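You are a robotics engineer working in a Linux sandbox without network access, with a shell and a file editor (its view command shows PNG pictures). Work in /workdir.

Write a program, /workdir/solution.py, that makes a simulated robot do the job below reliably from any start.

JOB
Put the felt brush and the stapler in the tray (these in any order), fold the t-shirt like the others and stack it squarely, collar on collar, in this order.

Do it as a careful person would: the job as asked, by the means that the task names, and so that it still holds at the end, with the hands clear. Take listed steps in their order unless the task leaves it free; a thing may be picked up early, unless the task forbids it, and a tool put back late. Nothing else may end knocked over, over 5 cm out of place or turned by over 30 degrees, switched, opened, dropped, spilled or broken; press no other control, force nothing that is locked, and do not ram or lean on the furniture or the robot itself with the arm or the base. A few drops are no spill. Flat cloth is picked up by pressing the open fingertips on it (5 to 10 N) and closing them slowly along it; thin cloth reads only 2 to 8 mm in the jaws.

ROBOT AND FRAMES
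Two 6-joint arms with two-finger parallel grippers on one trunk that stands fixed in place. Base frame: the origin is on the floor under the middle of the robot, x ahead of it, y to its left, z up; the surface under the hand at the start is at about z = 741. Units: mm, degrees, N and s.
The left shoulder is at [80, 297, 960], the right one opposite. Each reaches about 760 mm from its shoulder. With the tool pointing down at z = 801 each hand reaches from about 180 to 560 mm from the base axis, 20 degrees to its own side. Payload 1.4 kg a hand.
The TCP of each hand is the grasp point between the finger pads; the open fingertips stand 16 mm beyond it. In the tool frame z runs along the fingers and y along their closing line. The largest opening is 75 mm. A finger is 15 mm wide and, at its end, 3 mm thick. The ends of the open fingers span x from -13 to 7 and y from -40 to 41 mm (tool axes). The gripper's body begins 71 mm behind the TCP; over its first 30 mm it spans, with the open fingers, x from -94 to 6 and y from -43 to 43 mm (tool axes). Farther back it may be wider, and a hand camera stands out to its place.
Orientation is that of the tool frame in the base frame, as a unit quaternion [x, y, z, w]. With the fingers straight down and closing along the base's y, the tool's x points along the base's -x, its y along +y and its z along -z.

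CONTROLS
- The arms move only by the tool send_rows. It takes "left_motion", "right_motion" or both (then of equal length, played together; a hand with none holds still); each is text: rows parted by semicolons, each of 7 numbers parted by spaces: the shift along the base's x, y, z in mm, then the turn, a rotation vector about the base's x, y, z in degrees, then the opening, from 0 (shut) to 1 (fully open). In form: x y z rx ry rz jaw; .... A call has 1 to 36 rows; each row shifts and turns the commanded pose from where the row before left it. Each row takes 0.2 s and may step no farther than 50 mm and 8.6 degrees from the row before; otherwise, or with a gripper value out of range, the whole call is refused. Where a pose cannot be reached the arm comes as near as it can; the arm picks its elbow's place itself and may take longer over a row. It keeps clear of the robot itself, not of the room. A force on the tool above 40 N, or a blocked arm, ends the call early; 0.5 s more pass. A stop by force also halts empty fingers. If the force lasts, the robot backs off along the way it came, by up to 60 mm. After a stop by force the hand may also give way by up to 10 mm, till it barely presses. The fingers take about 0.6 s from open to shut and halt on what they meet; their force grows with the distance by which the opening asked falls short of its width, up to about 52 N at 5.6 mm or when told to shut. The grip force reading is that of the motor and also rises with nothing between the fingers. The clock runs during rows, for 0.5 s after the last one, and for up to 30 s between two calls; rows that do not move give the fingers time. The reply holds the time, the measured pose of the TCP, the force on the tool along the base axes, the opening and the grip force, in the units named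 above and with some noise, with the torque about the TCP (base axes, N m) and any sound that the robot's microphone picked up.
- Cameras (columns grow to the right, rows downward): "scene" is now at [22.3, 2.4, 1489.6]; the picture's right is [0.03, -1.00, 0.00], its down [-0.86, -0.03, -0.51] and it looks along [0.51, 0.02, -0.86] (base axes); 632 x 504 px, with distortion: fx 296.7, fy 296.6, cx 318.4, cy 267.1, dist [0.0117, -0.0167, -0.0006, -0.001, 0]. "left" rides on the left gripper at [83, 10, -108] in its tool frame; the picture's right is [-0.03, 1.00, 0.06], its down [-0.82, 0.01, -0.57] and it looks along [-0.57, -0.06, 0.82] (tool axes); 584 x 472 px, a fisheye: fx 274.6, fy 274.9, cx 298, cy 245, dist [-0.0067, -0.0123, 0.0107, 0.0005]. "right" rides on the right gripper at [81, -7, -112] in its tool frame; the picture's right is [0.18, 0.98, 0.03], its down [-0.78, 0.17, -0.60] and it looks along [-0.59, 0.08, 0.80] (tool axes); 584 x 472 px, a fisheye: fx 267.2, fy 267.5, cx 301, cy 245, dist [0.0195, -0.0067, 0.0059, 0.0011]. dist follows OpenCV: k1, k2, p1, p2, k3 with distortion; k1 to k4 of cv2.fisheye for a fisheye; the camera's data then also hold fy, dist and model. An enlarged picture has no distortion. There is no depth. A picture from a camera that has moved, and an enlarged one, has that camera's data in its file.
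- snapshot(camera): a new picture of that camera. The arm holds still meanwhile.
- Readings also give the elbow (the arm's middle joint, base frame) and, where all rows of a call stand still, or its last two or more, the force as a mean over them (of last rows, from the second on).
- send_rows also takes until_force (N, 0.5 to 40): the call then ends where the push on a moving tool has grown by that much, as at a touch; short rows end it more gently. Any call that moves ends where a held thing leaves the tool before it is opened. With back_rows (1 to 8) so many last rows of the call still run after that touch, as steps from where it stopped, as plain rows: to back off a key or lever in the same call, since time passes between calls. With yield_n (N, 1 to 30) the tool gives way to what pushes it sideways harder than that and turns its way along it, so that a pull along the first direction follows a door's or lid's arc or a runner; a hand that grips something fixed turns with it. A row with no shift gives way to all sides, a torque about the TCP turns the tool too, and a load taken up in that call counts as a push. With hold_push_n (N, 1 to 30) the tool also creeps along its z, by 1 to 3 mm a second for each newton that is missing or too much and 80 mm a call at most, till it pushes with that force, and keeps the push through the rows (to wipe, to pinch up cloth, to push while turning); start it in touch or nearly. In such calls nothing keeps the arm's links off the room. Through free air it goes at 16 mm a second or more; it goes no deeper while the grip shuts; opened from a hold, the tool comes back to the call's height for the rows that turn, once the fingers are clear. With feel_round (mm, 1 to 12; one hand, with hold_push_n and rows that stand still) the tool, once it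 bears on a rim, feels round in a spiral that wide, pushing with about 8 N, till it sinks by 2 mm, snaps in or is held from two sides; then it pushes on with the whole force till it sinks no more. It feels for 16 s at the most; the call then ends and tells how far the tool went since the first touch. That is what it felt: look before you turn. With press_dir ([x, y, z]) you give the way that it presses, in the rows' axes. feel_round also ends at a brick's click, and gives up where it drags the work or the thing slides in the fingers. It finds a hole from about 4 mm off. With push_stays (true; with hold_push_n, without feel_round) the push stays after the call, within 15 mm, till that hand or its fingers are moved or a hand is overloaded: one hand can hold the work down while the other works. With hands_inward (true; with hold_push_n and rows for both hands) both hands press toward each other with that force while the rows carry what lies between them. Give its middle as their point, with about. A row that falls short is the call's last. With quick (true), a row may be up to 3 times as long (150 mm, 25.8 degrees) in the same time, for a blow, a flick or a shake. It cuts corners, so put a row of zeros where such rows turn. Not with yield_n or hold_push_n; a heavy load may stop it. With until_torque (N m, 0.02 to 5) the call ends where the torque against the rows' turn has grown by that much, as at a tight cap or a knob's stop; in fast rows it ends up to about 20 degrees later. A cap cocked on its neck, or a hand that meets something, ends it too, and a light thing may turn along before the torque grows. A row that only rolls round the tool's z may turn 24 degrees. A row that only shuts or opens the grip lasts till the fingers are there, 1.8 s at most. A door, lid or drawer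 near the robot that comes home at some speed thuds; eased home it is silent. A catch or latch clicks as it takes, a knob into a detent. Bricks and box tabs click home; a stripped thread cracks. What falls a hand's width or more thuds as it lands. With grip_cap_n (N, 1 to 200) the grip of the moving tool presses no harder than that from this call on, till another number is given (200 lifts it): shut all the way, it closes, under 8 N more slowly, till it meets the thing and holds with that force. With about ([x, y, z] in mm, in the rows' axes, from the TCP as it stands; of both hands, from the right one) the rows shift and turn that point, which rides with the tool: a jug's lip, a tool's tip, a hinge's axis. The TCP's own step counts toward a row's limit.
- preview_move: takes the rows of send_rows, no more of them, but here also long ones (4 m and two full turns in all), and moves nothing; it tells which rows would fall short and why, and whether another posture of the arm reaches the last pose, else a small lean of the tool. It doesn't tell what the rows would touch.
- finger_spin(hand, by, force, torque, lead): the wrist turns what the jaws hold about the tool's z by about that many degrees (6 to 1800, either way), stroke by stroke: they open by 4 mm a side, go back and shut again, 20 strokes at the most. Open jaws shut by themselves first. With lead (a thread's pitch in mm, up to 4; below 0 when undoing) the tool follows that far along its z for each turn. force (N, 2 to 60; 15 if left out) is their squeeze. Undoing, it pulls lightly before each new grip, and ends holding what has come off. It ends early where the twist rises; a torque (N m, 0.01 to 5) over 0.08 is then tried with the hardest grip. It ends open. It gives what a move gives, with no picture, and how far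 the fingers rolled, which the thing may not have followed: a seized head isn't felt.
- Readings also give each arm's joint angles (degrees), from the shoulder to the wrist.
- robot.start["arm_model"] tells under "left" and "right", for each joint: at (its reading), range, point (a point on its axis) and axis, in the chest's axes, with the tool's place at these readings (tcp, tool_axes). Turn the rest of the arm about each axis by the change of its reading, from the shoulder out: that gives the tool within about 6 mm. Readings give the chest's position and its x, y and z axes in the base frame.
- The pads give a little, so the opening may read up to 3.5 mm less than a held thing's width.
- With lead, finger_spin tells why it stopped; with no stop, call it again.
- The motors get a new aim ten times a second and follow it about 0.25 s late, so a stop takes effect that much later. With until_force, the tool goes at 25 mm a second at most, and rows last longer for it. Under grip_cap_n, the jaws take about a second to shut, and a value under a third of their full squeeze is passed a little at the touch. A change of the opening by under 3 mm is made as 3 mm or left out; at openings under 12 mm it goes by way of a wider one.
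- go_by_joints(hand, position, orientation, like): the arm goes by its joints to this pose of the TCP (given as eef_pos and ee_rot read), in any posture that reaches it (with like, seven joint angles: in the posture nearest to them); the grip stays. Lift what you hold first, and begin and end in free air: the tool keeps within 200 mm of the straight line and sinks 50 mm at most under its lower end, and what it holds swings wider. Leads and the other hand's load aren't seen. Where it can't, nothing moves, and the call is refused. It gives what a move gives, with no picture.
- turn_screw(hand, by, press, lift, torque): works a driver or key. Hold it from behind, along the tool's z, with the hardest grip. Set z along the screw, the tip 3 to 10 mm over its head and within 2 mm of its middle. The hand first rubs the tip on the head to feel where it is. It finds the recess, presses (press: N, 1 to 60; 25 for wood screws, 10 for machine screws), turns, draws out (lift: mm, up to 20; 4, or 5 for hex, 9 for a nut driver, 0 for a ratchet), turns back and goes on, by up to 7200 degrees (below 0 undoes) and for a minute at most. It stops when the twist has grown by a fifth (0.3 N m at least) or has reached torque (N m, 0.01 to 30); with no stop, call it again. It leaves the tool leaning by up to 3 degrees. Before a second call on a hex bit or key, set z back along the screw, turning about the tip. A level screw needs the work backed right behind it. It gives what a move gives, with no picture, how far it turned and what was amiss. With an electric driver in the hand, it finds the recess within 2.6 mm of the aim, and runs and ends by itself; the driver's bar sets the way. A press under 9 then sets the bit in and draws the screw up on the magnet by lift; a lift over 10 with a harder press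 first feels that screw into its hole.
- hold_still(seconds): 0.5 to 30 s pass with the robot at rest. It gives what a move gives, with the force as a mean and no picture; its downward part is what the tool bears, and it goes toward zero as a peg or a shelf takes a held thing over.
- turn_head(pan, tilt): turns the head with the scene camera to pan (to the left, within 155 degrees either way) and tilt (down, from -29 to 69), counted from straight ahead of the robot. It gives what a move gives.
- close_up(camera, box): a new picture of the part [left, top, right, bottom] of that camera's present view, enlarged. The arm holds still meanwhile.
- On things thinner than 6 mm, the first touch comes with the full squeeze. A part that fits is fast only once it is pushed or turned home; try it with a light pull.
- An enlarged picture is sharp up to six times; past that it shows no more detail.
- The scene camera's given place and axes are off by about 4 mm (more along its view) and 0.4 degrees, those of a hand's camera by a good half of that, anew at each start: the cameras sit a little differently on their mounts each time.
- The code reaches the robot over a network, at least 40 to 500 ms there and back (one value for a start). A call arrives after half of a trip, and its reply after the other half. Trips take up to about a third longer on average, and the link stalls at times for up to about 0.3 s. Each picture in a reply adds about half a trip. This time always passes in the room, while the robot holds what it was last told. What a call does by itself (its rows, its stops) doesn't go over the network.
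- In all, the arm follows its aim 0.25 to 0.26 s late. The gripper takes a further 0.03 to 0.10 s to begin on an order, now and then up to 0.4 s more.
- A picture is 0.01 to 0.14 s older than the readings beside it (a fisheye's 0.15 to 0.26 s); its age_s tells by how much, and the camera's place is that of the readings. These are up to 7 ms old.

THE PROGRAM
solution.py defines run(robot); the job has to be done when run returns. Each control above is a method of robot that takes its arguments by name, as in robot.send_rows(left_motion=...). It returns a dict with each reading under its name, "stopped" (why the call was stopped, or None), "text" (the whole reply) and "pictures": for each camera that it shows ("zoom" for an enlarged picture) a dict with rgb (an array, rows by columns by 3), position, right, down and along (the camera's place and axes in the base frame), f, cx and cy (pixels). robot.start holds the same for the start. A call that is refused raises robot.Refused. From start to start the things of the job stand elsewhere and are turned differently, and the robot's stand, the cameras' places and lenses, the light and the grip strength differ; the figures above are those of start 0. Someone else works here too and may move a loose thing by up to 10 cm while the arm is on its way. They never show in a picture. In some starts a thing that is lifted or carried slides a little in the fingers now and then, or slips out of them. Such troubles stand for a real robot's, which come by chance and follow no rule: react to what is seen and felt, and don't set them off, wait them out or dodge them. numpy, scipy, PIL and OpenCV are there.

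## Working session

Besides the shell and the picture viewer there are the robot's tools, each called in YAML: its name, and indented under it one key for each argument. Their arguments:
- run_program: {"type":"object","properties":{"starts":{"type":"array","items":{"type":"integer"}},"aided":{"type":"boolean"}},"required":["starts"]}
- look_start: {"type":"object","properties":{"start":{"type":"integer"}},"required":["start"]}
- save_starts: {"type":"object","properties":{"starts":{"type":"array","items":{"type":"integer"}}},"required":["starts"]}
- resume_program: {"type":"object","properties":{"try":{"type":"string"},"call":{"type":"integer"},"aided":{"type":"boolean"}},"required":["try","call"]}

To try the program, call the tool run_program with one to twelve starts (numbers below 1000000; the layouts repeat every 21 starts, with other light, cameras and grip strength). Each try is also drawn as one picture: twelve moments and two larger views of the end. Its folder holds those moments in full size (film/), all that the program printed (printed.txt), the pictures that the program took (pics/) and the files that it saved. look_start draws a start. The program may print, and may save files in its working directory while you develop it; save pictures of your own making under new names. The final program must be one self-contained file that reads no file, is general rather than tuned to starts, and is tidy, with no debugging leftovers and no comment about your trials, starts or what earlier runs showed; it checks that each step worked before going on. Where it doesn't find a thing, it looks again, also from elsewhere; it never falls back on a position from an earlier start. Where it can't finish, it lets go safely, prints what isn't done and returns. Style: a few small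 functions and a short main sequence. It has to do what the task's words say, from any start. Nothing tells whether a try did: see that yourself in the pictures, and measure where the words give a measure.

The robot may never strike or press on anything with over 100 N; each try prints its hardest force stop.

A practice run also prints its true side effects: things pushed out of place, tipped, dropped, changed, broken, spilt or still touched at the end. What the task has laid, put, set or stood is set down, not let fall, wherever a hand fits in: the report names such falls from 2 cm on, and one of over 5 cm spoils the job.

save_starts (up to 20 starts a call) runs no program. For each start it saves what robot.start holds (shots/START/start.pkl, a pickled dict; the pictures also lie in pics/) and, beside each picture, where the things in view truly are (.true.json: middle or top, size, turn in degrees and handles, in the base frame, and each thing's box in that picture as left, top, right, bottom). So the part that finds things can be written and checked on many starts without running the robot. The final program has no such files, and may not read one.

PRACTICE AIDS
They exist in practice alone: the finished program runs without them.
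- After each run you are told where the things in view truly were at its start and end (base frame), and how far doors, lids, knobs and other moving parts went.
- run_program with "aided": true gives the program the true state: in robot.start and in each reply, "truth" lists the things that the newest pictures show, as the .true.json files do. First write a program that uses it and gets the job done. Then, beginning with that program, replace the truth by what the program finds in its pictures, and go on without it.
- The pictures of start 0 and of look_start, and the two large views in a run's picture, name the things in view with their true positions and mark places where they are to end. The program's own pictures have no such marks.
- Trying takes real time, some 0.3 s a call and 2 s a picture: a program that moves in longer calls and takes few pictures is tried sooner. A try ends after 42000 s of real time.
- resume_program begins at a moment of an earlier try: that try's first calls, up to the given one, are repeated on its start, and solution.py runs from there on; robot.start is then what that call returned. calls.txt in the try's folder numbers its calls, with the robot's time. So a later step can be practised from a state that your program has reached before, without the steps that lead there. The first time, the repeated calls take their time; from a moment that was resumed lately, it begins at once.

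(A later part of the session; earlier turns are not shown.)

```bash
cd /workdir && cat solution.py | sed -n 1,420p
```

```text
"""Put the brush and the stapler in the tray, fold the t-shirt and stack it on its pile.

The shirt lies face up, so every fold goes underneath: it is lifted along the fold line and laid
down again. The last fold takes both hands and is made on the pile, which is therefore slid into
their common reach and afterwards back to its place.
"""
import re
from collections import namedtuple

import cv2
import numpy as np
from scipy import ndimage, optimize
from scipy.spatial.transform import Rotation as Rot


class Stuck(Exception):
    """A step cannot be finished."""


# ---------------------------------------------------------------- geometry
UP = np.array([0.0, 0.0, 1.0])


def wrap(angle, period=360.0):
    return (angle + period / 2) % period - period / 2


def heading(v):
    return np.degrees(np.arctan2(v[..., 1], v[..., 0]))


def toward(angle):
    return np.stack([np.cos(np.radians(angle)), np.sin(np.radians(angle))], -1)


def norm(v):
    return np.linalg.norm(v, axis=-1)


def columns(*values):
    return np.stack(np.broadcast_arrays(*values), -1).astype(float)


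def combinations(*ranges):
    return columns(*np.meshgrid(*ranges, indexing="ij")).reshape(-1, len(ranges))


def at(xy, z):
    return columns(np.asarray(xy)[..., 0], np.asarray(xy)[..., 1], z)


def placed(pose, u, v):
    """The point u ahead and v to the left of a pose (x, y, heading) on the table."""
    return pose[..., :2] + columns(u) * toward(pose[..., 2]) + columns(v) * toward(pose[..., 2] + 90)


def local(pose, points):
    d = points[..., :2] - pose[:2]
    return d @ toward(pose[2]), d @ toward(pose[2] + 90)


class Box(namedtuple("Box", "pose length width top coloured", defaults=[None])):
    """A thing on the table; coloured holds the corners of its brown or red part."""

    def corners(self):
        return placed(self.pose, np.array([1, 1, -1, -1]) * self.length / 2, np.array([1, -1, -1, 1]) * self.width / 2)

    def gap(self, points):
        u, v = local(self.pose, points)
        return np.max([abs(u) - self.length / 2, abs(v) - self.width / 2, points[..., 2] - self.top], 0)

    def covers(self, point):
        return self.gap(at(point, 0)) < 0


# ---------------------------------------------------------------- arms
SIDE = {"left": 1, "right": -1}
BASE = {hand: np.array([60.0, 300.0 * side]) for hand, side in SIDE.items()}
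PLATE = Box(np.array([40.0, 0, 0]), 220, 810, 895)
FULL = 75.0


def tool(yaw, lean=0.0, roll=0.0):
    """Fingers down and closing across the heading yaw; their tips lean that way and roll to its left."""
    return Rot.from_euler("yxz", columns(180.0 - np.asarray(lean), roll, yaw), degrees=True)


def hand_points(tip, rot, points):
    return tip[..., None, :] + (np.asarray(points) - [0, 0, 16]) @ np.swapaxes(rot.as_matrix(), -1, -2)


def hand_gap(tip, rot, opening, boxes):
    """Least room between the boxes and the fingers, the gripper's body or its camera."""
    edges = [(7, 3, 16), (-13, 3, 16), (7, 11, 0), (-29, 11, 0), (7, 19, -16), (-45, 19, -16), (7, 36, -48), (-92, 36, -42)]
    parts = np.array([(x, side * (opening / 2 + y), z, 0) for x, flare, z in edges for y in (0, flare) for side in (1, -1)]
                     + [(7, 0, -55, 0), (83, 0, -108, 24), (-44, 0, -120, 45)])
    points = hand_points(tip, rot, parts[:, :3])
    return np.min([box.gap(points) - parts[:, 3] for box in boxes], (0, -1))


def joint_margin(hand, tip, rot):
    """Degrees left to the nearest joint limit with the fingertips at this pose; below zero out of reach."""
    x, y, z = np.moveaxis(rot.as_matrix(), -1, 0)
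    wrist = tip - 182.4 * z - 44.0 * x - at(BASE[hand], 960)
    out = at(toward(heading(wrist)), 0)
    pitch = np.arctan2((z * out).sum(-1), -z[..., 2])
    normal = columns(np.cos(pitch)) * out + columns(np.sin(pitch)) * UP
    r, h = norm(wrist[..., :2]) - 20.0 - 74.0 * np.sin(pitch), wrist[..., 2] + 74.0 * np.cos(pitch)
    bend = np.arccos(np.clip((r * r + h * h - 264.0 ** 2 - 252.2 ** 2) / (2 * 264.0 * 252.2), -1, 1))
    shoulder = np.arctan2(r, h) - np.arctan2(252.2 * np.sin(bend), 264.0 + 252.2 * np.cos(bend))
    shoulder, elbow, pitch, swing, roll = np.degrees([
        shoulder, bend + 0.24, pitch, np.arcsin(np.cross(out, z)[..., 2].clip(-1, 1)),
        np.arctan2((y * normal).sum(-1), -(x * normal).sum(-1))])
    return np.min([118 - shoulder, 175 - elbow, elbow - 30, 88 - abs(180 - pitch - shoulder - elbow),
                   88 - abs(swing), 118 - abs(roll)], 0)


def clearance(hand, tip, rot, opening):
    """How well the arm takes a pose: the degrees left in its joints or the mm left to the robot's plate."""
    fingers = [(x, side * (opening / 2 + 19), z, r) for side in (1, -1) for x, z, r in ((-75, -58, 31), (5, -35, 23))]
    balls = np.array(fingers + [(68, 0, -113, 45), (-52, 0, -122, 52)])
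    room = PLATE.gap(hand_points(tip, rot, balls[:, :3])) - balls[:, 3]
    return np.minimum(joint_margin(hand, tip, rot), room.min(-1))


def reaches(hand, tip, rot):
    return clearance(hand, tip, rot, FULL) > 7


def leaned(hand, tip, rot, opening, margin):
    """The orientation near rot, leaning out or in, with which the fingertips get to their place with that clearance."""
    angles = np.arange(-69, 91, 1.5)
    axis = at(toward(heading(tip[:2] - BASE[hand]) - 90), 0)
    trials = Rot.from_rotvec(np.outer(angles, axis), degrees=True) * rot
    return trials[int(np.argmax(np.minimum(clearance(hand, tip, trials, opening), margin) - 0.1 * abs(angles)))]


def spread(paths, openings, step, margin):
    """Closely spaced poses, equally many for each hand, along their paths of (place, orientation)."""
    poses = {hand: [] for hand in paths}
    for legs in zip(*[zip(path, path[1:]) for path in paths.values()]):
        changes = [(q - p, (s * r.inv()).as_rotvec()) for (p, r), (q, s) in legs]
        count = int(max(max(norm(shift) / step, norm(turn) / 0.11) for shift, turn in changes)) + 1
        for hand, ((p, r), _), (shift, turn) in zip(paths, legs, changes):
            poses[hand] += [(p + shift * part, leaned(hand, p + shift * part, Rot.from_rotvec(turn * part) * r, openings[hand], margin))
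                            for part in np.arange(1, count + 1) / count]
    return poses


def steps_through(tip, rot, poses):
    """The shifts and turns of the TCP that lead from a pose of the fingertips through the others."""
    steps, tcp = [], tip - rot.apply([0, 0, 16])
    for p, r in poses:
        turn = (r * rot.inv()).as_rotvec(degrees=True)
        turn *= 8.5 / max(norm(turn), 8.5)
        rot = Rot.from_rotvec(turn, degrees=True) * rot
        shift = p - rot.apply([0, 0, 16]) - tcp
        shift *= 49.5 / max(norm(shift), 49.5)
        tcp = tcp + shift
        steps.append([*shift, *turn])
    return steps


class Arms:
    """Both arms: their latest readings and their moves.

    Places are those of the fingertips. A hand's error tells how far outward and round its arm's base they truly lie
    from where they are read; it holds only near the posture in which it was seen.
    """

    def __init__(self, robot):
        self.robot, self.state = robot, dict(robot.start)
        self.opening, self.error = {hand: FULL for hand in SIDE}, {}

    def rot(self, hand):
        return Rot.from_quat(self.state[hand + "_ee_rot"])

    def reading(self, hand):
        return self.state[hand + "_eef_pos"] + self.rot(hand).apply([0, 0, 16])

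    def drift(self, hand, place):
        return at(placed(columns(0, 0, heading(place[:2] - BASE[hand])), *self.error.get(hand, (0, 0))), 0)

    def tip(self, hand):
        return self.reading(hand) + self.drift(hand, self.reading(hand))

    def width(self, hand):
        return self.state[hand + "_width"]

    def send(self, steps, **options):
        """Play each hand's steps; gives the number of those left over after a stop or a row that fell short."""
        count = len(next(iter(steps.values())))
        for first in range(0, count, 36):
            rows = {hand + "_motion": ";".join(" ".join("%.3f" % v for v in [*step, self.opening[hand] / FULL])
                                               for step in steps[hand][first:first + 36]) for hand in steps}
            self.state.update(self.robot.send_rows(**rows, **options))
            if self.state["stopped"] or "short by" in self.state["text"]:
                row = re.search(r"row (\d+)", self.state["text"])
                return count - first - (int(row.group(1)) if row else 0)
        return 0

    def move(self, paths, step=30.0, margin=5.0):
        """Pass each hand's (place, orientation) pairs together, starting in free air; tells whether all arrived."""
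        poses = spread({hand: [(self.reading(hand), self.rot(hand))] + [(p - self.drift(hand, p), r) for p, r in path]
                        for hand, path in paths.items()}, self.opening, step, margin)
        for _ in range(6):
            left_over = self.send({hand: steps_through(self.reading(hand), self.rot(hand), poses[hand]) for hand in paths})
            aims = {hand: poses[hand][::-1][left_over % len(poses[hand])][0] for hand in paths}
            astray = self.state["stopped"] or any(norm(self.reading(hand) - aims[hand]) > 50 for hand in paths)
            if astray or not left_over:
                return not astray
            poses = {hand: poses[hand][-left_over:] for hand in paths}
        return False

    def shift(self, shifts, count=3):
        """A plain shift, also out of a touch, where the command lies beyond the readings."""
        self.send({hand: [[*np.divide(d, count), 0, 0, 0]] * count for hand, d in shifts.items()})

    def grip(self, hands, opening, count=1, **options):
        self.opening.update({hand: min(opening, FULL) for hand in hands})
        self.send({hand: [[0] * 6] * count for hand in hands}, **options)

    def rest(self, seconds):
        self.state.update(self.robot.hold_still(seconds=seconds))

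    def press(self, hands, force, lowest):
        """Creep down till the fingertips rest on something; tells whether they did above the lowest height."""
        for _ in range(8):
            before = {hand: self.tip(hand)[2] for hand in hands}
            if min(before.values()) < lowest:
                break
            self.send({hand: [[0] * 6] * 3 for hand in hands}, hold_push_n=force, press_dir=[0, 0, -1])
            if all(before[hand] - self.tip(hand)[2] < 2 and self.state[hand + "_force"][2] > 0.6 * force for hand in hands):
                return True
        return False

    def travel(self, goals, opening):
        """Take empty hands to their (place, orientation), passing high above the table."""
        paths = {}
        for hand, (p, r) in goals.items():
            self.opening[hand] = opening
            middle = (self.tip(hand) + p)[:2] / 2 - BASE[hand]
            paths[hand] = [(at(self.tip(hand), max(self.tip(hand)[2], 880)), self.rot(hand)),
                           (at(BASE[hand] + max(norm(middle), 280) * toward(heading(middle)), 925), tool(heading(middle))),
                           (at(p, max(p[2], 870)), r), (p, r)]
        return self.move(paths, 42)

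    def park(self, hands=("right", "left")):
        """Take the hands out of the camera's view."""
        goals = {hand: (np.array([170.0, 560 * SIDE[hand], 945]), tool(60 * SIDE[hand])) for hand in hands}
        for group in [hands] + [[hand] for hand in hands] * 2:
            away = {hand: goals[hand] for hand in group if norm(self.tip(hand) - goals[hand][0]) > 40}
            if away:
                self.travel(away, 45)

    def retire(self, z):
        """Set down whatever the hands still hold over the table at height z, let go and take them away."""
        hands = [hand for hand in SIDE if self.opening[hand] == 0]
        if hands:
            self.move({hand: [(at(self.tip(hand), min(self.tip(hand)[2], z + 100)), self.rot(hand))] for hand in hands}, 15)
            self.press(hands, 3, z)
            self.grip(hands, max(map(self.width, hands)) + 20, 2)
        self.park()


# ---------------------------------------------------------------- pictures
CELL = 2.0
GRID = columns(*np.meshgrid(np.arange(960, 90, -CELL), np.arange(830, -680, -CELL), indexing="ij"))


def project(cam, points):
    d = points - cam["position"]
    x, y, z = d @ cam["right"], d @ cam["down"], d @ cam["along"]
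    k = cam.get("dist")
    if cam.get("model") == "fisheye":
        angle = np.arctan2(np.hypot(x, y), z)
        scale = angle * np.polyval([*k[::-1], 1], angle ** 2) / (np.hypot(x, y) + 1e-9)
    else:
        scale = (1 if k is None else np.polyval([k[4], k[1], k[0], 1], (x * x + y * y) / z ** 2)) / z
    return columns(cam["cx"] + cam["f"] * x * scale, cam["cy"] + cam.get("fy", cam["f"]) * y * scale)


def top_view(cam, z):
    """The picture as seen from straight above on GRID, true for what lies at height z."""
    uv = project(cam, at(GRID, z)).astype(np.float32)
    return cv2.remap(cv2.GaussianBlur(np.float32(cam["rgb"]), (0, 0), 0.7), uv[..., 0], uv[..., 1], cv2.INTER_LINEAR) + 2


def cast(cam, points, z):
    """Where points show in the top view for height z."""
    eye = np.array(cam["position"])
    return eye[:2] + (points[:, :2] - eye[:2]) * (z - eye[2]) / (points[:, 2:] - eye[2])


def lookup(image, points):
    cells = np.round((GRID[0, 0] - points[..., :2]) / CELL).astype(int).clip(0, np.array(GRID.shape[:2]) - 1)
    return image[cells[..., 0], cells[..., 1]]


def drawn(polygon, convex=True):
    cells = np.round((GRID[0, 0] - polygon)[:, ::-1] / CELL).astype(np.int32)
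    return cv2.fillPoly(np.zeros(GRID.shape[:2], np.uint8), [cv2.convexHull(cells) if convex else cells], 1) > 0


def distance(mask):
    return cv2.distanceTransform(np.uint8(~mask), cv2.DIST_L2, 5).clip(0, 1000) * CELL


def grown(mask, mm):
    return distance(mask) <= mm if mm > 0 else distance(~mask) > -mm


def blobs(mask, least, most=np.inf):
    """The connected parts of a mask whose area (mm2) is in this range, largest first."""
    count, labels, stats, _ = cv2.connectedComponentsWithStats(np.uint8(mask))
    return [labels == i for i in sorted(range(1, count), key=lambda i: -stats[i, 4]) if least <= stats[i, 4] * CELL ** 2 <= most]


def table_colour(view):
    middle = view[(abs(GRID - [480, 100]) < [290, 480]).all(-1) & (view.sum(-1) > 20)]
    return np.median(middle[middle[:, 2] >= np.percentile(middle[:, 2], 75)], 0)


def cloth_mask(view, table):
    """Where the blue-green cloth is, with its print filled in."""
    soft = cv2.GaussianBlur(view, (0, 0), 1.0) / table
    teal, light = np.log((0.7 * soft[..., 1] + 0.3 * soft[..., 2]) / soft[..., 0]), (view / table).mean(-1)
    level = max(np.percentile(teal[light > 0.08], 98), 0.3)
    core = grown(grown((teal > 0.55 * level) & (light > 0.05) & (light < 0.75), -4), 4)
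    mask = core | (grown(core, 5) & (light < 0.65) & (teal > 0.3 * level))
    return ndimage.binary_fill_holes(grown(grown(mask, 3), -3))


def warm_mask(view, table, least):
    """Where something brown or red is."""
    soft = cv2.GaussianBlur(view, (0, 0), 0.8) / table + 0.04
    return grown(grown(np.log(soft[..., 0] / soft[..., 1:].min(-1)) > least, -4), 4)


def block(u, v, z, bevel=0.0):
    """The corners of a block that spans these ranges, with its upright edges cut off."""
    inward = np.array([bevel, -bevel])
    return np.vstack([combinations(u + inward, v, z), combinations(u, v + inward, z)])


def posed(points, fit, z):
    return at(placed(fit, *(points[:, :2] * fit[3:]).T), z + points[:, 2])


def fit_solid(cam, z, parts, angles, give):
    """Misfit and (x, y, heading, stretch along, stretch across) of a solid, from its convex parts' (mask, points)."""
    ways = toward(np.arange(0, 360, 10)).T
    seen = [(GRID[mask] @ ways).max(0) for mask, _ in parts]

    def misfit(x):
        shown = [cast(cam, posed(points, x, z), z) for _, points in parts]
        clear = [(PLATE.gap(at(cast(cam, at(s, z), PLATE.top), 0)) > 6)[(s @ ways).argmax(0)] for s in shown]
        excess = [(s @ ways).max(0) - reach for s, reach in zip(shown, seen)]
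        return np.hstack([np.where(c, e, np.minimum(e, 0)) for c, e in zip(clear, excess)] + [(x[3:] - 1) / give])

    leeway = np.array([200, 200, 25, 0.1, 0.1])
    fits = [optimize.least_squares(misfit, first, loss="soft_l1", f_scale=2.0, max_nfev=30,
                                   x_scale=[1, 1, 1, 0.01, 0.01], bounds=(first - leeway, first + leeway))
            for first in columns(*GRID[parts[0][0]].mean(0), angles, 1, 1)]
    best = min(fits, key=lambda fit: fit.cost)
    return best.cost, best.x


def long_axis(mask):
    return heading(np.linalg.eigh(np.cov(GRID[mask].T))[1][:, 1])


# ---------------------------------------------------------------- the things
TRAY = block([-108, 108], [-72, 72], [0, 28], 2)
BRUSH = block([-60, 60], [-19, 19], [16, 33], 4)
STAPLER_BASE = block([-73, 73], [-18, 18], [0, 7], 7)
STAPLER_ARM = np.array([(u, side * v, z) for side in (1.0, -1.0)
                        for u, v, z in ((-68, 14, 30), (-68, 9, 41), (0, 18, 39), (10, 15, 54), (66, 13, 55), (66, 13, 45))])
PACKET = (244.0, 215.0)
PILE_TOP = 42.0
PILE = np.vstack([block([-120, 120], [-107, 107], [27, 36], 14), block([-110, 130], [-102, 112], [6, 15], 14)])
STACK = np.vstack([PILE, block([-116, 116], [-105, 111], [50, 78], 14)])
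SHIRT = np.array([(0, 182), (292, 184), (277, 219), (386, 275), (452, 167), (500, 58), (484, 0)], float)
SHIRT = np.vstack([SHIRT, SHIRT[-2::-1] * [1, -1]])
PRINT = (338.5, 81.0, 134.0)


def find_tray(cam, z, table):
    warm = ndimage.binary_fill_holes(warm_mask(top_view(cam, z), table, 0.16))
    for core in blobs(grown(warm, -42), 3000, 20000):
        if (abs(GRID[core].mean(0) - [420, -50]) < [260, 520]).all():
            outline = cv2.boxPoints(cv2.minAreaRect(np.float32(GRID[grown(core, 45)])))
            _, fit = fit_solid(cam, z, [(warm & drawn(outline), TRAY)], [long_axis(core)], 0.03)
            return Box(at(fit, wrap(fit[2], 180)), 216 * fit[3], 144 * fit[4], z + 30)
    return None


def loose_things(cam, z, table, tray):
    """Masks of the small brown or red things outside the tray, the reddest last."""
    view, found = top_view(cam, z), []
    in_tray = drawn(cast(cam, np.vstack([at(tray.corners(), z), at(tray.corners(), z + 45)]), z))
    for least in (0.27, 0.5):
        beyond = warm_mask(view, table, least / 2) & ~in_tray
        for mask in blobs(warm_mask(view, table, least) & ~grown(in_tray, 2), 2200, 12000):
            apart = beyond[grown(mask, 22) & ~grown(mask, 12)].mean() < 0.45 and not any(other[mask].any() for other in found)
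            if apart and (abs(GRID[mask].mean(0) - [580, 80]) < [350, 650]).all():
                found.append(mask)
    return sorted(found, key=lambda mask: np.median(view[mask][:, 0] / view[mask][:, 1]) * mask.sum() ** 0.5)


def coloured_part(view, table, rough):
    colour = np.median(view[grown(rough, -4)], 0) / table + 0.04
    parts = blobs(warm_mask(view, table, 0.55 * np.log(colour[0] / colour[1:].min())) & grown(rough, 8), 1500)
    return parts[0] if parts else rough


def fit_brush(cam, z, table, rough):
    mask = coloured_part(top_view(cam, z), table, rough)
    _, fit = fit_solid(cam, z, [(mask, BRUSH)], [long_axis(mask)], 0.03)
    return Box(fit[:3], 120 * fit[3], 39, z + 35, posed(BRUSH, fit, z))
```

```bash
cd /workdir && cat solution.py | sed -n 420,760p
```

```text
    return Box(fit[:3], 120 * fit[3], 39, z + 35, posed(BRUSH, fit, z))


def fit_stapler(cam, z, table, rough):
    """The stapler, standing or lying on either side."""
    view = top_view(cam, z)
    arm, shade = coloured_part(view, table, rough), cv2.GaussianBlur(view, (0, 0), 0.6) / table
    whole = arm | (grown(grown((shade.max(-1) < 0.48) & (shade[..., 1] < 1.2 * shade[..., 0]), -2), 2) & grown(arm, 70))
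    whole &= blobs(whole | grown(arm, 16), 0)[0]
    fits = []
    for tilt in (0, 1, -1):
        tipped = Rot.from_euler("x", 90 * tilt, degrees=True)
        top, base = (tipped.apply(part) + [0, 24 * tilt, 18 * abs(tilt)] for part in (STAPLER_ARM, STAPLER_BASE))
        parts = [(arm, top), (whole, np.vstack([top, base]))]
        cost, fit = fit_solid(cam, z, parts, long_axis(arm) + np.array([0, 180]), 0.02)
        doubt, width, height = (1.5, 50, 37) if tilt else (max(whole.sum() / arm.sum() - 1, 1), 38, 54)
        fits.append((cost * doubt, Box(fit[:3], 150 * fit[3], width, z + height * fit[3], posed(top, fit, z))))
    return min(fits, key=lambda fit: fit[0])[1]


def find_shirt(cam, z, table):
    """Pose of the middle of the hem of the spread shirt; turned-over parts do not disturb the fit."""
    masks = blobs(cloth_mask(top_view(cam, z + 4), table), 120000)
    if not masks or not grown(masks[0], -125).any():
        return None
    off = np.minimum(distance(masks[0]) + distance(~masks[0]), 12)
    u, v = np.vstack([np.linspace(a, b, int(norm(b - a) / 12), endpoint=False) for a, b in zip(SHIRT, np.roll(SHIRT, 1, 0))]).T
    middle = at(GRID[grown(masks[0], -125)].mean(0), 0)
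    for span in (np.array([70, 50, 24]), np.array([6, 6, 2.4])):
        trials = middle + span * combinations(*[np.linspace(-1, 1, 21)] * 3)
        misfit = lookup(off, placed(trials[:, None], u - 250, v)).mean(1)
        middle = trials[misfit.argmin()]
    return at(placed(middle, -250, 0), middle[2]) if misfit.min() < 8 else None


def shirt_area(hem):
    return grown(drawn(placed(hem, *SHIRT.T), convex=False), 10)


def find_pile(cam, z, table, shirt, rough, solid=PILE, within=270):
    """Pose of the pile's top shirt, near the rough one; shirt masks the loose shirt."""
    for mask in blobs(grown(grown(cloth_mask(top_view(cam, z), table) & ~shirt, -10), 10), 22000):
        if norm(GRID[mask].mean(0) - rough[:2]) < within:
            return fit_solid(cam, z, [(mask, solid)], rough[2] + np.array([-15, 15]), 0.002)[1][:3]
    return None


def find_print(cam, z, table, rough):
    """Pose of the middle of the print on the shirt's chest."""
    view = top_view(cam, z)
    near = grown(cloth_mask(view, table), -14) & (norm(GRID - rough[:2]) < 140)
    red = cv2.GaussianBlur(view[..., 0], (0, 0), 0.7)[near]
    if len(red) < 3000:
        return None
    middle, size, angle = cv2.minAreaRect(np.float32(GRID[near][red >= np.percentile(red, [50, 99.3]).mean()]))
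    return at(middle, rough[2] + wrap(angle - rough[2], 90)) if norm(np.sort(size) - PRINT[1:]) < 25 else None


def find_fingertips(cam, z, table, tip, rot):
    """Where the shut fingertips that stand on the bare table are in the picture."""
    way = toward(heading(tip[:2] - cast(cam, (tip - rot.apply([0, 0, 40]))[None], z)[0]))
    dark = blobs(((top_view(cam, z) / table).mean(-1) < 0.55) & (norm(GRID - tip[:2]) < 36), 150)
    if not dark:
        return None
    points = GRID[dark[0]]
    return project(cam, at(points[points @ way > (points @ way).max() - 5].mean(0), z))


def outline(mask, z):
    cells = max(cv2.findContours(np.uint8(mask), cv2.RETR_EXTERNAL, cv2.CHAIN_APPROX_NONE)[0], key=len)[::4, 0]
    return at(GRID[cells[:, 1], cells[:, 0]], z)


def hand_error(cam, tip, outlines):
    """Shift and turn of the fingertips off their readings, by where their camera sees the cloth with these outlines."""
    view, table = np.float32(cam["rgb"]) + 2, table_colour(top_view(cam, outlines[0][0, 2]))
    cloth = cloth_mask(view, table)
    bare = grown(grown((view / table).mean(-1) > 0.55, -10), 10) & ~cloth & ~warm_mask(view, table, 0.2)
    evidence, usual = np.float32(cloth) - bare, np.array([13, 13, 5, 4, 4, 3])

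    def misfit(error):
        turn, shown = Rot.from_rotvec(-error[3:], degrees=True), np.zeros(cloth.shape, np.uint8)
        for points in outlines:
            cv2.fillPoly(shown, [np.int32(16 * project(cam, tip + turn.apply(points - tip - error[:3])))], 1, shift=4)
        return 100 * norm(error / usual) ** 2 - np.vdot(evidence, shown)

    error = np.zeros(6)
    for steps in (usual, -usual / 2):
        options = {"initial_simplex": error + steps * np.eye(7, 6), "xatol": 0.2, "fatol": 10}
        error = optimize.minimize(misfit, error, method="Nelder-Mead", options=options).x
    return error


def corrected(cam, error):
    axes = np.array([cam["right"], cam["down"], cam["along"]])
    right, down, along = Rot.from_rotvec(error[3:], degrees=True).as_matrix() @ axes
    return dict(cam, position=cam["position"] + error[:3] @ axes, right=right, down=down, along=along)


class Scene:
    """The scene camera. A view is a picture together with the table's height and colour."""

    def __init__(self, robot):
        self.robot, self.z, self.error, self.head = robot, 741.0, np.zeros(6), None

    def look(self, head=(0, 62)):
        if head != self.head:
            self.head = head
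            self.robot.turn_head(pan=head[0], tilt=head[1])
        self.cam = corrected(self.robot.snapshot(camera="scene")["pictures"]["scene"], self.error)
        self.table = table_colour(top_view(self.cam, self.z))
        return self.cam, self.z, self.table

    def close_up(self, middle, radius):
        uv = project(self.cam, at(middle[:2] + radius * toward(np.arange(0, 360, 45)), self.z + 20))
        uv = uv.clip(0, np.array(self.cam["rgb"].shape[1::-1]) - 1)
        reply = self.robot.close_up(camera="scene", box=[int(v) for v in (*uv.min(0), *uv.max(0))])
        return corrected(reply["pictures"]["zoom"], self.error), self.z, self.table

    def find(self, name, finder):
        for head in ((0, 62), (12, 56), (-12, 66)):
            found = finder(self.look(head))
            if found is not None:
                return found
        raise Stuck("cannot make out " + name)

    def boxes(self, *things):
        return [Box(np.zeros(3), 4000, 4000, self.z), *things]


def find_layout(view):
    tray, hem = find_tray(*view), find_shirt(*view)
    pile = None if hem is None else find_pile(*view, shirt_area(hem), at(BASE["left"], 0), within=620)
    return None if tray is None or pile is None else (tray, hem, Box(pile, *PACKET, view[1] + PILE_TOP + 3))


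def touch_table(arms, scene):
    """Feel the table's height, and correct the camera's data by where it sees the fingertips."""
    tray, hem, pile = scene.find("the tray, the shirt and its pile", find_layout)
    bare = distance((top_view(scene.cam, scene.z) / scene.table).min(-1) < 0.68)
    bare *= (GRID[..., 0] > 290) & (GRID[..., 1] > tray.pose[1]) & (GRID[..., 1] < pile.pose[1])
    heights, sightings = [], []
    for hand, side in SIDE.items():
        room = bare * (norm(GRID - BASE[hand]) < 460) * (side * local(hem, GRID)[1] > 0)
        spot = GRID[np.unravel_index(room.argmax(), room.shape)]
        arms.travel({hand: (at(spot, scene.z + 18), tool(0, 0, -22 * side))}, 0)
        if not arms.press([hand], 3, scene.z - 30):
            raise Stuck("the fingers do not find the table")
        tip, view = arms.tip(hand), scene.close_up(spot, 110)
        heights.append(tip[2] - 1.5)
        pixel = find_fingertips(view[0], heights[-1], view[2], tip, arms.rot(hand))
        if pixel is not None:
            sightings.append((view[0], tip, pixel))
        arms.shift({hand: 70 * UP})
        arms.park([hand])

    def misfit(error):
        return np.hstack([(project(corrected(cam, error), tip) - pixel) * norm(tip - cam["position"]) / cam["f"] / 3.0
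                          for cam, tip, pixel in sightings] + [error / [4, 4, 6, 0.4, 0.4, 0.4]])

    scene.z, scene.error = np.mean(heights), optimize.least_squares(misfit, scene.error).x


# ---------------------------------------------------------------- brush and stapler
def plan_grasp(hand, thing, goal, rise, boxes):
    """The best pair of hand poses that take the thing and set it down at the pose goal, higher by rise."""
    u, sink, flip, skew, lean, roll = combinations(
        np.linspace(-1, 1, 9) * (thing.length / 2 - 18), [13, 18, 23, 28], [0, 180], np.arange(-32, 33, 8),
        np.arange(-15, 61, 5), np.arange(-32, 33, 8)).T
    take, put = tool(thing.pose[2] + flip + skew, lean, roll), tool(goal[2], lean)
    _, tilt, steepness = abs(take.as_matrix()[:, 2].T)
    depth = columns(0, 0, (sink - 11 + tilt * thing.width / 2) / steepness)
    start = at(placed(thing.pose, np.where(flip, -u, u), 0), thing.top - 11) + take.apply(depth)
    end = at(placed(goal, u, 0), thing.top - 11 + rise) + put.apply(depth)
    play, room = hand_gap(start, take, FULL, [thing]), hand_gap(start, take, FULL, boxes)
    usable = (play > 1) & (room > 3) & (abs(local(thing.pose, start)[0]) < thing.length / 2 - 10)
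    usable &= reaches(hand, start, take) & reaches(hand, end, put)
    cost = 0.5 * abs(u) + 1500 / sink + 0.6 * abs(skew) + 0.2 * abs(lean) + abs(roll) - 2 * play - 2 * np.minimum(room, 8)
    best = int(np.argmin(np.where(usable, cost, np.inf)))
    return (hand, (start[best], take[best]), (end[best], put[best])) if usable.any() else None


def flat_spot(cam, z, table):
    """The smoothest place that both hands reach."""
    shade = np.log(cv2.GaussianBlur(top_view(cam, z)[..., 1] / table[1], (0, 0), 1.5))
    creases = cv2.blur(np.hypot(*np.gradient(shade)) ** 2, (50, 90))
    allowed = (abs(GRID - [370, 0]) < [35, 120]).all(-1)
    return GRID[allowed][creases[allowed].argmin()]


def seen_offset(cam, thing):
    """How far aside and lower than expected a hand's camera sees the thing; None where it no longer lies there."""
    warm = warm_mask(np.float32(cam["rgb"]) + 2, table_colour(top_view(cam, thing.top - 40)), 0.35)[::2, ::2]
    axes = Rot.from_euler("z", thing.pose[2], degrees=True)

    def overlap(offset):
        pixels = np.int32(project(cam, thing.coloured + axes.apply(offset)) / 2)
        shown = cv2.fillConvexPoly(np.zeros(warm.shape, np.uint8), cv2.convexHull(pixels), 1) > 0
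        return (warm & shown).sum() / (1 + (shown | (warm & grown(shown, 24))).sum()) - (norm(offset * [1, 0.5, 1]) / 60) ** 2

    best = np.zeros(3)
    for step in (8.0, 2.5):
        best = max(best + step * combinations([-1, 0, 1], np.arange(-3, 4), np.arange(-2, 3)), key=overlap)
    return axes.apply([0, best[1], min(best[2], 0)]) if overlap(best) > 0.45 else None


def pick_up(arms, thing, hand, start, rot, trusting):
    """Close in on the thing by the hand's camera and grip it; tells whether the hand holds it."""
    back = 25 * UP - rot.apply([0, 0, 45])
    if not arms.travel({hand: (start + back, rot)}, FULL):
        return False
    offset = seen_offset(arms.robot.snapshot(camera=hand)["pictures"][hand], thing)
    if offset is not None:
        start = start + offset
    elif not trusting:
        return False
    if arms.move({hand: [(start + 0.7 * back, rot), (start, rot)]}, 14) and arms.tip(hand)[2] < start[2] + 12:
        arms.grip([hand], 0, 2)
    return 22 < arms.width(hand) < 62


def set_down(arms, hand, end, rot, tray):
    """Lower the held thing; where it comes to rest too high in the tray, try a little to either side."""
    for aside, slack in [(0, 9), (-12, 9), (12, 9)] * int(tray.covers(end)) + [(0, 18)]:
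        spot = end + rot.apply([0, aside, 0])
        if arms.move({hand: [(spot + 30 * UP, rot), (spot, rot)]}, 10) and arms.tip(hand)[2] < end[2] + slack:
            return True
        arms.shift({hand: 40 * UP})
    return False


def carry_thing(arms, thing, tray, hand, take, put, trusting):
    """Take the thing and carry it to its goal, low but well over the tray's rim; where that fails it is brought back."""
    (start, rot), (end, end_rot) = take, put
    swung = BASE[hand] + (0.75 * norm(start[:2] - BASE[hand]) + 0.25 * norm(end[:2] - BASE[hand])) * toward(
        heading((start + end)[:2] / 2 - BASE[hand]))
    height = start[2] + (72 if tray.covers(end) else 46)
    way = [(at(p, height), r) for p, r in (take, (swung, Rot.concatenate([rot, end_rot]).mean()), put)]
    if pick_up(arms, thing, hand, start, rot, trusting):
        arms.shift({hand: 40 * UP})
        if not (arms.move({hand: way}, 28) and set_down(arms, hand, *put, tray)) and arms.width(hand) > 22:
            arms.move({hand: [*way[::-1], take]}, 20)
    arms.grip([hand], max(arms.width(hand), thing.width) + 10, 2)
    arms.shift({hand: 75 * UP})


def put_in_tray(arms, scene, name, pile):
    """Bring a thing to its side of the tray; by way of the middle where the right hand cannot do it in one go."""
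    fit, others, side = {"the brush": (fit_brush, 1, -1), "the stapler": (fit_stapler, 0, 1)}[name]
    delivered, last = False, None

    def locate(view):
        tray = find_tray(*view)
        masks = loose_things(*view, tray) if tray else []
        if len(masks) > others:
            rough = masks[-1 - others]
            return tray, fit(*scene.close_up(GRID[rough].mean(0), 160), rough), flat_spot(*view)
        return (tray, None, None) if tray and delivered else None

    for _ in range(9):
        tray, thing, middle = scene.find(name, locate)
        if thing is None:
            return
        aside = 26 if side > 0 else 41 - tray.width / 2
        routes = [("right", at(placed(tray.pose, u * (tray.length - thing.length), aside), tray.pose[2]), 5) for u in (0.05, 0.2)]
        routes += [(hand, at(middle, -turn * SIDE[hand]), 3) for hand in ("right", "left") for turn in (0, 20, 40)]
        plan = next(filter(None, (plan_grasp(hand, thing, goal, rise, scene.boxes(tray, pile)) for hand, goal, rise in routes)), None)
        if plan is None:
            raise Stuck(name + " is out of reach")
        carry_thing(arms, thing, tray, *plan, trusting=last is not None and norm(thing.pose[:2] - last) < 10)
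        delivered, last = tray.covers(plan[2][0]), thing.pose[:2]
        arms.park()
    raise Stuck(name + " did not get into the tray")


# ---------------------------------------------------------------- sliding the pile
# A push is its way in the pile's frame and its degrees of turn per mm.
PUSHES = combinations([0, 90, 180, 270], np.linspace(-0.42, 0.42, 9))
# The hand's lean and its cost: fingertips that lean toward the pile spare what lies on it.
PUSH_LEANS = np.array([(-16, 0), (-8, 1), (0, 4), (8, 9), (16, 16), (0, np.inf)])
SPACING = np.array([15.0, 15.0, 5.0])
HOPELESS = 4000.0
RUN_UP = 34.0
UNLOADING = 9.0  # a rise by this out of a touch leaves the fingertips just above the table


def pushed(poses, push, length):
    """Where a push leaves the pile; the fingers hardly grip its side, so it moves squarely ahead of them."""
    turn = push[1] * length
    return at(poses[..., :2] + columns(length * np.sinc(turn / 360)) * toward(poses[..., 2] + push[0] + turn / 2), poses[..., 2] + turn)


def pusher(poses, push, lean, z, back=0.0):
    """The left hand's pose with its open fingertips against the bulging side of the pile's lowest shirt."""
    way, offset = push[0], -105 * push[1]
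    side = placed(at(placed(poses, 9, 2), poses[..., 2] + way), -PACKET[int(way // 90 % 2)] / 2 - back, offset)
    return at(side, z + 0.15 * abs(lean)), tool(poses[..., 2] + way + 180 - 0.12 * offset, lean)


def push_leans(poses, push, z, margin):
    """For each pose of the pile, the best lean with which the hand reaches it for this push, and its cost."""
    leans = np.tile(PUSH_LEANS[-1], (len(poses), 1))
    for lean in PUSH_LEANS[:-1]:
        waiting = np.flatnonzero(leans[:, 1] == np.inf)
        if len(waiting):
            leans[waiting[clearance("left", *pusher(poses[waiting], push, lean[0], z + 4, 10), FULL) > margin]] = lean
    return leans


def pile_room(room, poses):
    """The distance from the pile to the loose shirt, to which room maps the distance."""
    return lookup(room, placed(poses[..., None, :], *(combinations([-1, 0, 1], [-1, -0.5, 0, 0.5, 1]) * PACKET / 2).T)).min(-1)


def feel_table(arms, z):
    """The table's height by the left arm's present readings: only close above it do fingers meet the lowest shirt."""
    touched = arms.press(["left"], 3, z - 10)
    ends = hand_points(arms.tip("left"), arms.rot("left"), combinations([-10, 7], [-FULL / 2, FULL / 2], [16]))
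    return ends[:, 2].min() if touched else z + 10


class Pile:
    """The pile of folded shirts, and a lattice of its poses on which the pushes are planned."""

    def __init__(self, home, z):
        self.home, self.pose, self.z = home, home, z
        self.origin = home - np.ceil((home - [225, 150, -35]) / SPACING) * SPACING
        self.lattice = self.origin + SPACING * columns(*np.indices((26, 34, 26)))
        self.poses = self.lattice.reshape(-1, 3)
        self.strain = [push_leans(self.poses, push, z, 10)[:, 1] for push in PUSHES]

    def cells(self, poses):
        return np.moveaxis((poses - self.origin) / SPACING, -1, 0)

    def nearest(self, poses):
        return np.ravel_multi_index(np.rint(self.cells(poses)).astype(int), self.lattice.shape[:3], mode="clip").astype(np.int32)

    def risk(self, poses, push, room):
        """Cost per mm for nearing the table's edge or the loose shirt."""
        hand = placed(at(poses, poses[:, 2] + push[0]), -PACKET[int(push[0] // 90 % 2)] / 2 - RUN_UP, -105 * push[1])
        excess = [15 - pile_room(room, poses), 55 - lookup(room, hand),
```

```bash
cd /workdir && cat solution.py | sed -n 760,1100p
```

```text
        excess = [15 - pile_room(room, poses), 55 - lookup(room, hand),
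                  min(self.home[0], 320) - 15 - poses[:, 0], poses[:, 1] - max(self.home[1], 385) - 15]
        return 0.3 + 0.02 * (np.maximum(excess, 0) ** 2).sum(0)

    def prospects(self, misfit, room, care):
        """The cost still to be expected after a push that aims at each pose, given that pushes stray."""
        passed = [self.nearest(pushed(self.poses, push, np.arange(0, 181, 15)[:, None])) for push in PUSHES]
        costs = [100 + 15 * np.cumsum(np.float32(self.risk(self.poses, push, room) + care * strain)[cells], 0)
                 for push, strain, cells in zip(PUSHES, self.strain, passed)]
        value = np.minimum(misfit(self.poses), HOPELESS)
        for _ in range(8):
            expected = ndimage.gaussian_filter(value.reshape(self.lattice.shape[:3]), 0.6, mode="nearest")
            value = np.min([value] + [(cost + expected.ravel()[cells])[1:].min(0) for cost, cells in zip(costs, passed)], 0)
        return expected

    def best_push(self, prospects, room, care):
        lengths, options = np.arange(0, 181, 5), []
        for push in PUSHES:
            ends = pushed(self.pose, push, lengths)
            rate = self.risk(ends, push, room) + care * push_leans(ends, push, self.z, 5)[:, 1]
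            costs = 100 + 5 * np.cumsum(rate) + ndimage.map_coordinates(prospects, self.cells(ends), order=1, cval=HOPELESS)
            options += [(cost, push, length) for cost, length in zip(costs[3:], lengths[3:])]
        return min(options, key=lambda option: option[0])

    def push(self, arms, push, length):
        """Tells whether the fingers got down beside the pile."""
        poses = pushed(self.pose, push, np.linspace(0, length, 2 + length // 30))
        leans = push_leans(poses, push, self.z, 4)[:, 0]
        tip, rot = pusher(poses[0], push, leans[0], self.z, RUN_UP)
        floor = feel_table(arms, self.z) if arms.travel({"left": (tip + 20 * UP, rot)}, FULL) else np.inf
        if floor < self.z + 13:
            arms.move({"left": [pusher(poses[0], push, leans[0], floor + UNLOADING, RUN_UP)]
                       + [pusher(pose, push, lean, floor + UNLOADING) for pose, lean in zip(poses, leans)]}, 16)
            self.pose = poses[-1]
        arms.shift({"left": at(-30 * toward(self.pose[2] + push[0]), 25)})
        arms.park(["left"])
        return floor < self.z + 13

    def slide(self, arms, scene, misfit, locate, room, care):
        """Push the pile and look where it has got to, till another push would not lessen its misfit; gives that."""
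        prospects, misses, slack = self.prospects(misfit, room, care), 0, 0
        for count in range(13):
            cost, push, length = self.best_push(prospects, room, care)
            if cost + 40 * count >= min(misfit(self.pose), HOPELESS) or misses > 1:
                break
            before = self.pose
            misses += not self.push(arms, push, length + slack)
            self.pose = scene.find("the pile", locate)
            slack = slack + 10 if norm(self.pose - before) < 7 else 0
        return misfit(self.pose)

    def displacement(self, poses):
        """How badly these poses suit the end: the pile belongs where it stood, but clear of the robot's plate."""
        off = columns(norm((poses - self.home)[..., :2]) / 50, (poses[..., 2] - self.home[2]) / 30)
        near_corner = placed(poses[..., None, :], [-70, -95, -120, -140, -133, -127, -125], [-112, -112, -112, -107, -80, -50, -10])
        room = PLATE.gap(at(near_corner, 0)).min(-1)
        return (1200 * off ** 2 + 4000 * off ** 4).sum(-1) + 6 * np.maximum(15 - room, 0) ** 2


# ---------------------------------------------------------------- the shirt
SLANT = 62.0  # heading of shirt and pile for the last fold, at which the hands stand side by side
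CROSS_FOLD = 240.0  # from the hem
SIDE_FOLD = 104.0  # from the middle
TAUT = 13.0  # each hand draws outward by this, or the edge between them sags into a pleat


def hover(arms, z, spots, opening, outlines):
    """Take the hands over their (place, orientation) and see by the cloth how far off they are; gives the spots levelled."""
    arms.error, levelled = {}, {}
    if not arms.travel({hand: (at(xy, z), rot) for hand, (xy, rot) in spots.items()}, opening):
        raise Stuck("the hands do not get to the shirt")
    for hand, (xy, rot) in spots.items():
        error = hand_error(arms.robot.snapshot(camera=hand)["pictures"][hand], arms.reading(hand), outlines)
        arms.error[hand] = local(columns(0, 0, heading(xy - BASE[hand])), error)
        axis = np.cross(rot.apply([0, 1, 0]), UP)
        levelled[hand] = xy, Rot.from_rotvec(-axis * (error[3:] @ axis), degrees=True) * rot
    return levelled


def pinch(arms, z, spots, opening, least):
    """Press the fingertips on the cloth and close them, harder where they hold too few layers; gives the heights they felt."""
    hands, felt = list(spots), {}
    arms.move({hand: [(at(xy, z + 28), rot), (at(xy, z), rot)] for hand, (xy, rot) in spots.items()}, 15)
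    for wider, force, demand in ((0, 7, 1), (6, 10, 1), (12, 10, 0.55)):
        arms.grip(hands, opening + wider)
        arms.press(hands, force, z - 25)
        felt = felt or {hand: arms.tip(hand)[2] for hand in hands}
        arms.grip(hands, 0, hold_push_n=force, press_dir=[0, 0, -1])
        hands = [hand for hand in hands if arms.width(hand) < demand * least[hand]]
        if not hands:
            arms.shift({hand: 45 * UP for hand in spots}, 2)
            return felt
    raise Stuck("the fingers get no hold of the shirt")


def untwisted(hand, tip, yaw, lean, roll):
    """The nearest orientation within easy reach; a roll round the fold disturbs the cloth less than a lean along it."""
    twist, extra = combinations(np.arange(-10, 46, 2), np.arange(-36, 37, 2)).T
    trials = tool(yaw, lean + twist, roll + extra)
    return trials[int(np.argmax(np.minimum(clearance(hand, tip, trials, 0), 13) - 0.1 * np.hypot(twist, 0.6 * extra)))]


def carry_shirt(arms, paths, step):
    """Take each hand through its (place, yaw, lean, roll) and let the cloth come to rest."""
    paths = {hand: [(p, untwisted(hand, p - arms.drift(hand, p), *angles)) for p, *angles in path] for hand, path in paths.items()}
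    if not arms.move(paths, step) or min(arms.width(hand) for hand in SIDE) < 0.8:
        raise Stuck("the shirt could not be carried to its place")
    arms.rest(1.5)


def let_go(arms, sweep):
    """Open the fingers as they sweep on, so that they lay the pinched ridge over flat."""
    for opening, part in ((20, 0.25), (42, 0.75)):
        arms.opening = {hand: opening for hand in SIDE}
        arms.move({hand: [(arms.tip(hand) + part * sweep, arms.rot(hand))] for hand in SIDE}, 12)
    for hand in ("right", "left"):
        arms.move({hand: [(arms.tip(hand) + 45 * UP - arms.rot(hand).apply([0, 0, 20]), arms.rot(hand))]})
        arms.park([hand])
    arms.error = {}


def fold_in_half(arms, scene, tray, hem):
    """Lift the shirt across its middle and lay it down slanted, beside the tray, with its lower half underneath."""
    across = {hand: 148.0 * side for hand, side in SIDE.items()}
    start, end = at(placed(hem, CROSS_FOLD, 0), hem[2]), np.array([402.0, -190.0, SLANT])
    end[1] += max(local(end, tray.corners())[0].max() + 15, 0) / np.sin(np.radians(SLANT))
    yaw = {hand: max(start[2] - 90, heading(placed(start, 0, v) - BASE[hand]) - 100) for hand, v in across.items()}
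    spots = {hand: (placed(start, 0, v), tool(yaw[hand])) for hand, v in across.items()}
    mask = cloth_mask(top_view(scene.cam, scene.z + 4), scene.table) & shirt_area(hem)
    spots = hover(arms, scene.z + 32, spots, 16, [outline(mask, scene.z + 4)])
    pinch(arms, scene.z + 3, spots, 48, {"left": 2.6, "right": 2.6})

    def held(hand, pose, height, part, roll):
        place = placed(pose, 0, across[hand] + TAUT * SIDE[hand])
        return at(place, scene.z + height), yaw[hand] + (SLANT - 90 - yaw[hand]) * part, 0, roll

    ahead = at(placed(end, 295, 0), SLANT)
    lifting = [(start + (ahead - start) * part, 315, part, 45) for part in np.linspace(0, 1, 6)]
    laying = [(at(placed(end, u, 0), SLANT), height, 1, roll)
              for u, height, roll in ((302, 240, 45), (170, 100, 35), (80, 34, 24), (26, 12, 14))]
    for line in (lifting, laying):
        carry_shirt(arms, {hand: [held(hand, *point) for point in line] for hand in SIDE}, 28)
    let_go(arms, at(-38 * toward(SLANT), 5))
    return at(placed(end, 95, 0), SLANT)


def find_half(scene, rough):
    """The print's pose on the halved shirt, the shirt's mask, and how far it extends below and above the print."""
    def locate(view):
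        chest = find_print(scene.close_up(rough, 190)[0], scene.z + 14, scene.table, rough)
        if chest is None:
            return None
        u, v = local(chest, GRID)
        cloth = cloth_mask(top_view(view[0], scene.z + 8), scene.table)
        masks = blobs(cloth & (abs(u - 30) < 180) & (abs(v) < 290), 50000)
        return (chest, masks[0], np.percentile(u[masks[0] & (abs(abs(v) - 80) < 30)], [0.5, 99.5])) if masks else None

    chest, mask, (near, far) = scene.find("the halved shirt", locate)
    if abs(far - near - PACKET[0]) > 50:
        raise Stuck("the shirt did not fold in half")
    return chest, mask, (near, far)


def folding_misfit(room, poses):
    """How badly these poses of the pile suit the last fold: stretched far, the right arm would twist the hanging cloth."""
    x, _, angle = np.moveaxis(poses, -1, 0)
    stretch = norm(placed(poses, -100, 70) - BASE["right"])
    excess = [385 - x, x - 445, 3 * (58 - angle), 3 * (angle - 80), 18 - pile_room(room, poses), 0.25 * (stretch - 520)]
    return 2 * (np.maximum(excess, 0) ** 2).sum(0)


def fold_onto_pile(arms, scene, half, pile):
    """Lift the halved shirt along one side fold; lay its other side on the pile, and the rest back over it.

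    Hanging, the cross fold opens and tends to curl onto the front. So its end is held lower, and it
    lands beyond the pile's edge and is dragged flat from there.
    """
    chest, mask, (near, far) = half
    along, lean = {"right": near + 22, "left": near + 178}, {"right": 29, "left": -5}
    goal = at(placed(pile, 8 - (near + far) / 2, -10), pile[2])
    layers = {z: grown(drawn(placed(pile, *PILE[PILE[:, 2] == z, :2].T)), -7) for z in np.unique(PILE[:, 2])}
    spots = {hand: (placed(goal, u, 45), tool(goal[2], lean[hand], -20)) for hand, u in along.items()}
    hover(arms, scene.z + PILE_TOP + 72, spots, 60, [outline(layer, scene.z + z) for z, layer in layers.items()])
    error_over_pile = arms.error
    spots = {hand: (placed(chest, u, SIDE_FOLD), tool(chest[2], lean[hand])) for hand, u in along.items()}
    spots = hover(arms, scene.z + 37, spots, 60, [outline(mask, scene.z + z) for z in (4, 12)])
    felt = pinch(arms, scene.z + 5, spots, 60, {"left": 4.7, "right": 2.5})
    arms.error = error_over_pile
    slope = 17.5 - 1.1 * np.clip(felt["right"] - felt["left"], -5, 18)

    def held(hand, pose, u, v, height, roll, tilt):
        place = placed(pose, along[hand] + u + 3 * SIDE[hand], v)
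        return at(place, scene.z + PILE_TOP + height + (tilt * slope - 3) * SIDE[hand]), pose[2], lean[hand] + 10 * tilt, -roll

    lifting = [(chest, 0, 40, 110, 10, 0), (chest, 0, 30, 360, 35, 1), (goal, -75, 105, 340, 30, 1)]
    landing = [(goal, -75, -25, 205, 10, 1)]
    dragging = [(goal, 0, -75, 191, 25, 1), (goal, -10, -135, 191, 30, 1)]
    laying = [(goal, -10, -88, 198, 22, 1), (goal, -8, -36, 153, 8, 0.9), (goal, 0, 45, 72, 5, 0.4), (goal, 0, 94, 30, 20, 0)]
    for line in (lifting, landing, dragging, laying):
        carry_shirt(arms, {hand: [held(hand, *point) for point in line] for hand in SIDE}, 26)
    let_go(arms, at(30 * toward(pile[2] + 90), 18))


def lies_squarely(scene, pile):
    """Whether the print shows upright on the middle of the pile, with no cloth beside it."""
    cam, z, table = scene.look()
    rough = at(placed(pile, -24, 0), pile[2])
    chest = find_print(scene.close_up(pile, 190)[0], z + PILE_TOP + 28, table, rough)
    beside = distance(drawn(cast(cam, posed(STACK, np.array([*pile, 1, 1]), z), z)))
    stray = cloth_mask(top_view(cam, z), table) & (beside > 30) & (beside < 100)
    return chest is not None and norm((chest - rough) * [1, 1, 2]) < 36 and not blobs(stray, 300)


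def fetch_pile(arms, scene, pile, half):
    def locate(view):
        return find_pile(*view, grown(half[1], 6), pile.pose)

    pile.pose = scene.find("the pile", locate)
    room = distance(half[1])
    if pile.slide(arms, scene, lambda poses: folding_misfit(room, poses), locate, room, care=0.05) > 3000:
        raise Stuck("the pile could not be brought into the reach of both hands")


def return_pile(arms, scene, pile, shirt):
    def locate(view):
        return find_pile(*view, shirt, pile.pose, PILE if shirt.any() else STACK)

    pile.slide(arms, scene, pile.displacement, locate, distance(shirt), care=0.25)
    if norm(pile.pose[:2] - pile.home[:2]) > 45 or abs(pile.pose[2] - pile.home[2]) > 27:
        raise Stuck("the pile could not be brought back to its place")


def fold_and_stack(arms, scene):
    tray, hem, stack = scene.find("the tray, the shirt and its pile", find_layout)
    half = find_half(scene, fold_in_half(arms, scene, tray, hem))
    pile, shirt = Pile(stack.pose, scene.z), half[1]
    try:
        fetch_pile(arms, scene, pile, half)
        fold_onto_pile(arms, scene, half, pile.pose)
        shirt = np.zeros_like(shirt)
        if not lies_squarely(scene, pile.pose):
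            raise Stuck("the shirt does not lie squarely on the pile")
    finally:
        arms.retire(scene.z)
        return_pile(arms, scene, pile, shirt)


def run(robot):
    arms, scene = Arms(robot), Scene(robot)
    undone = ["putting the brush in the tray", "putting the stapler in the tray", "folding and stacking the t-shirt"]
    try:
        arms.park()
        touch_table(arms, scene)
        pile = scene.find("the tray, the shirt and its pile", find_layout)[2]
        for name in ("the brush", "the stapler"):
            put_in_tray(arms, scene, name, pile)
            undone.pop(0)
        fold_and_stack(arms, scene)
    except (Stuck, robot.Refused) as reason:
        print("Not done: %s (%s)." % ("; ".join(undone), reason))
        arms.retire(scene.z)
```

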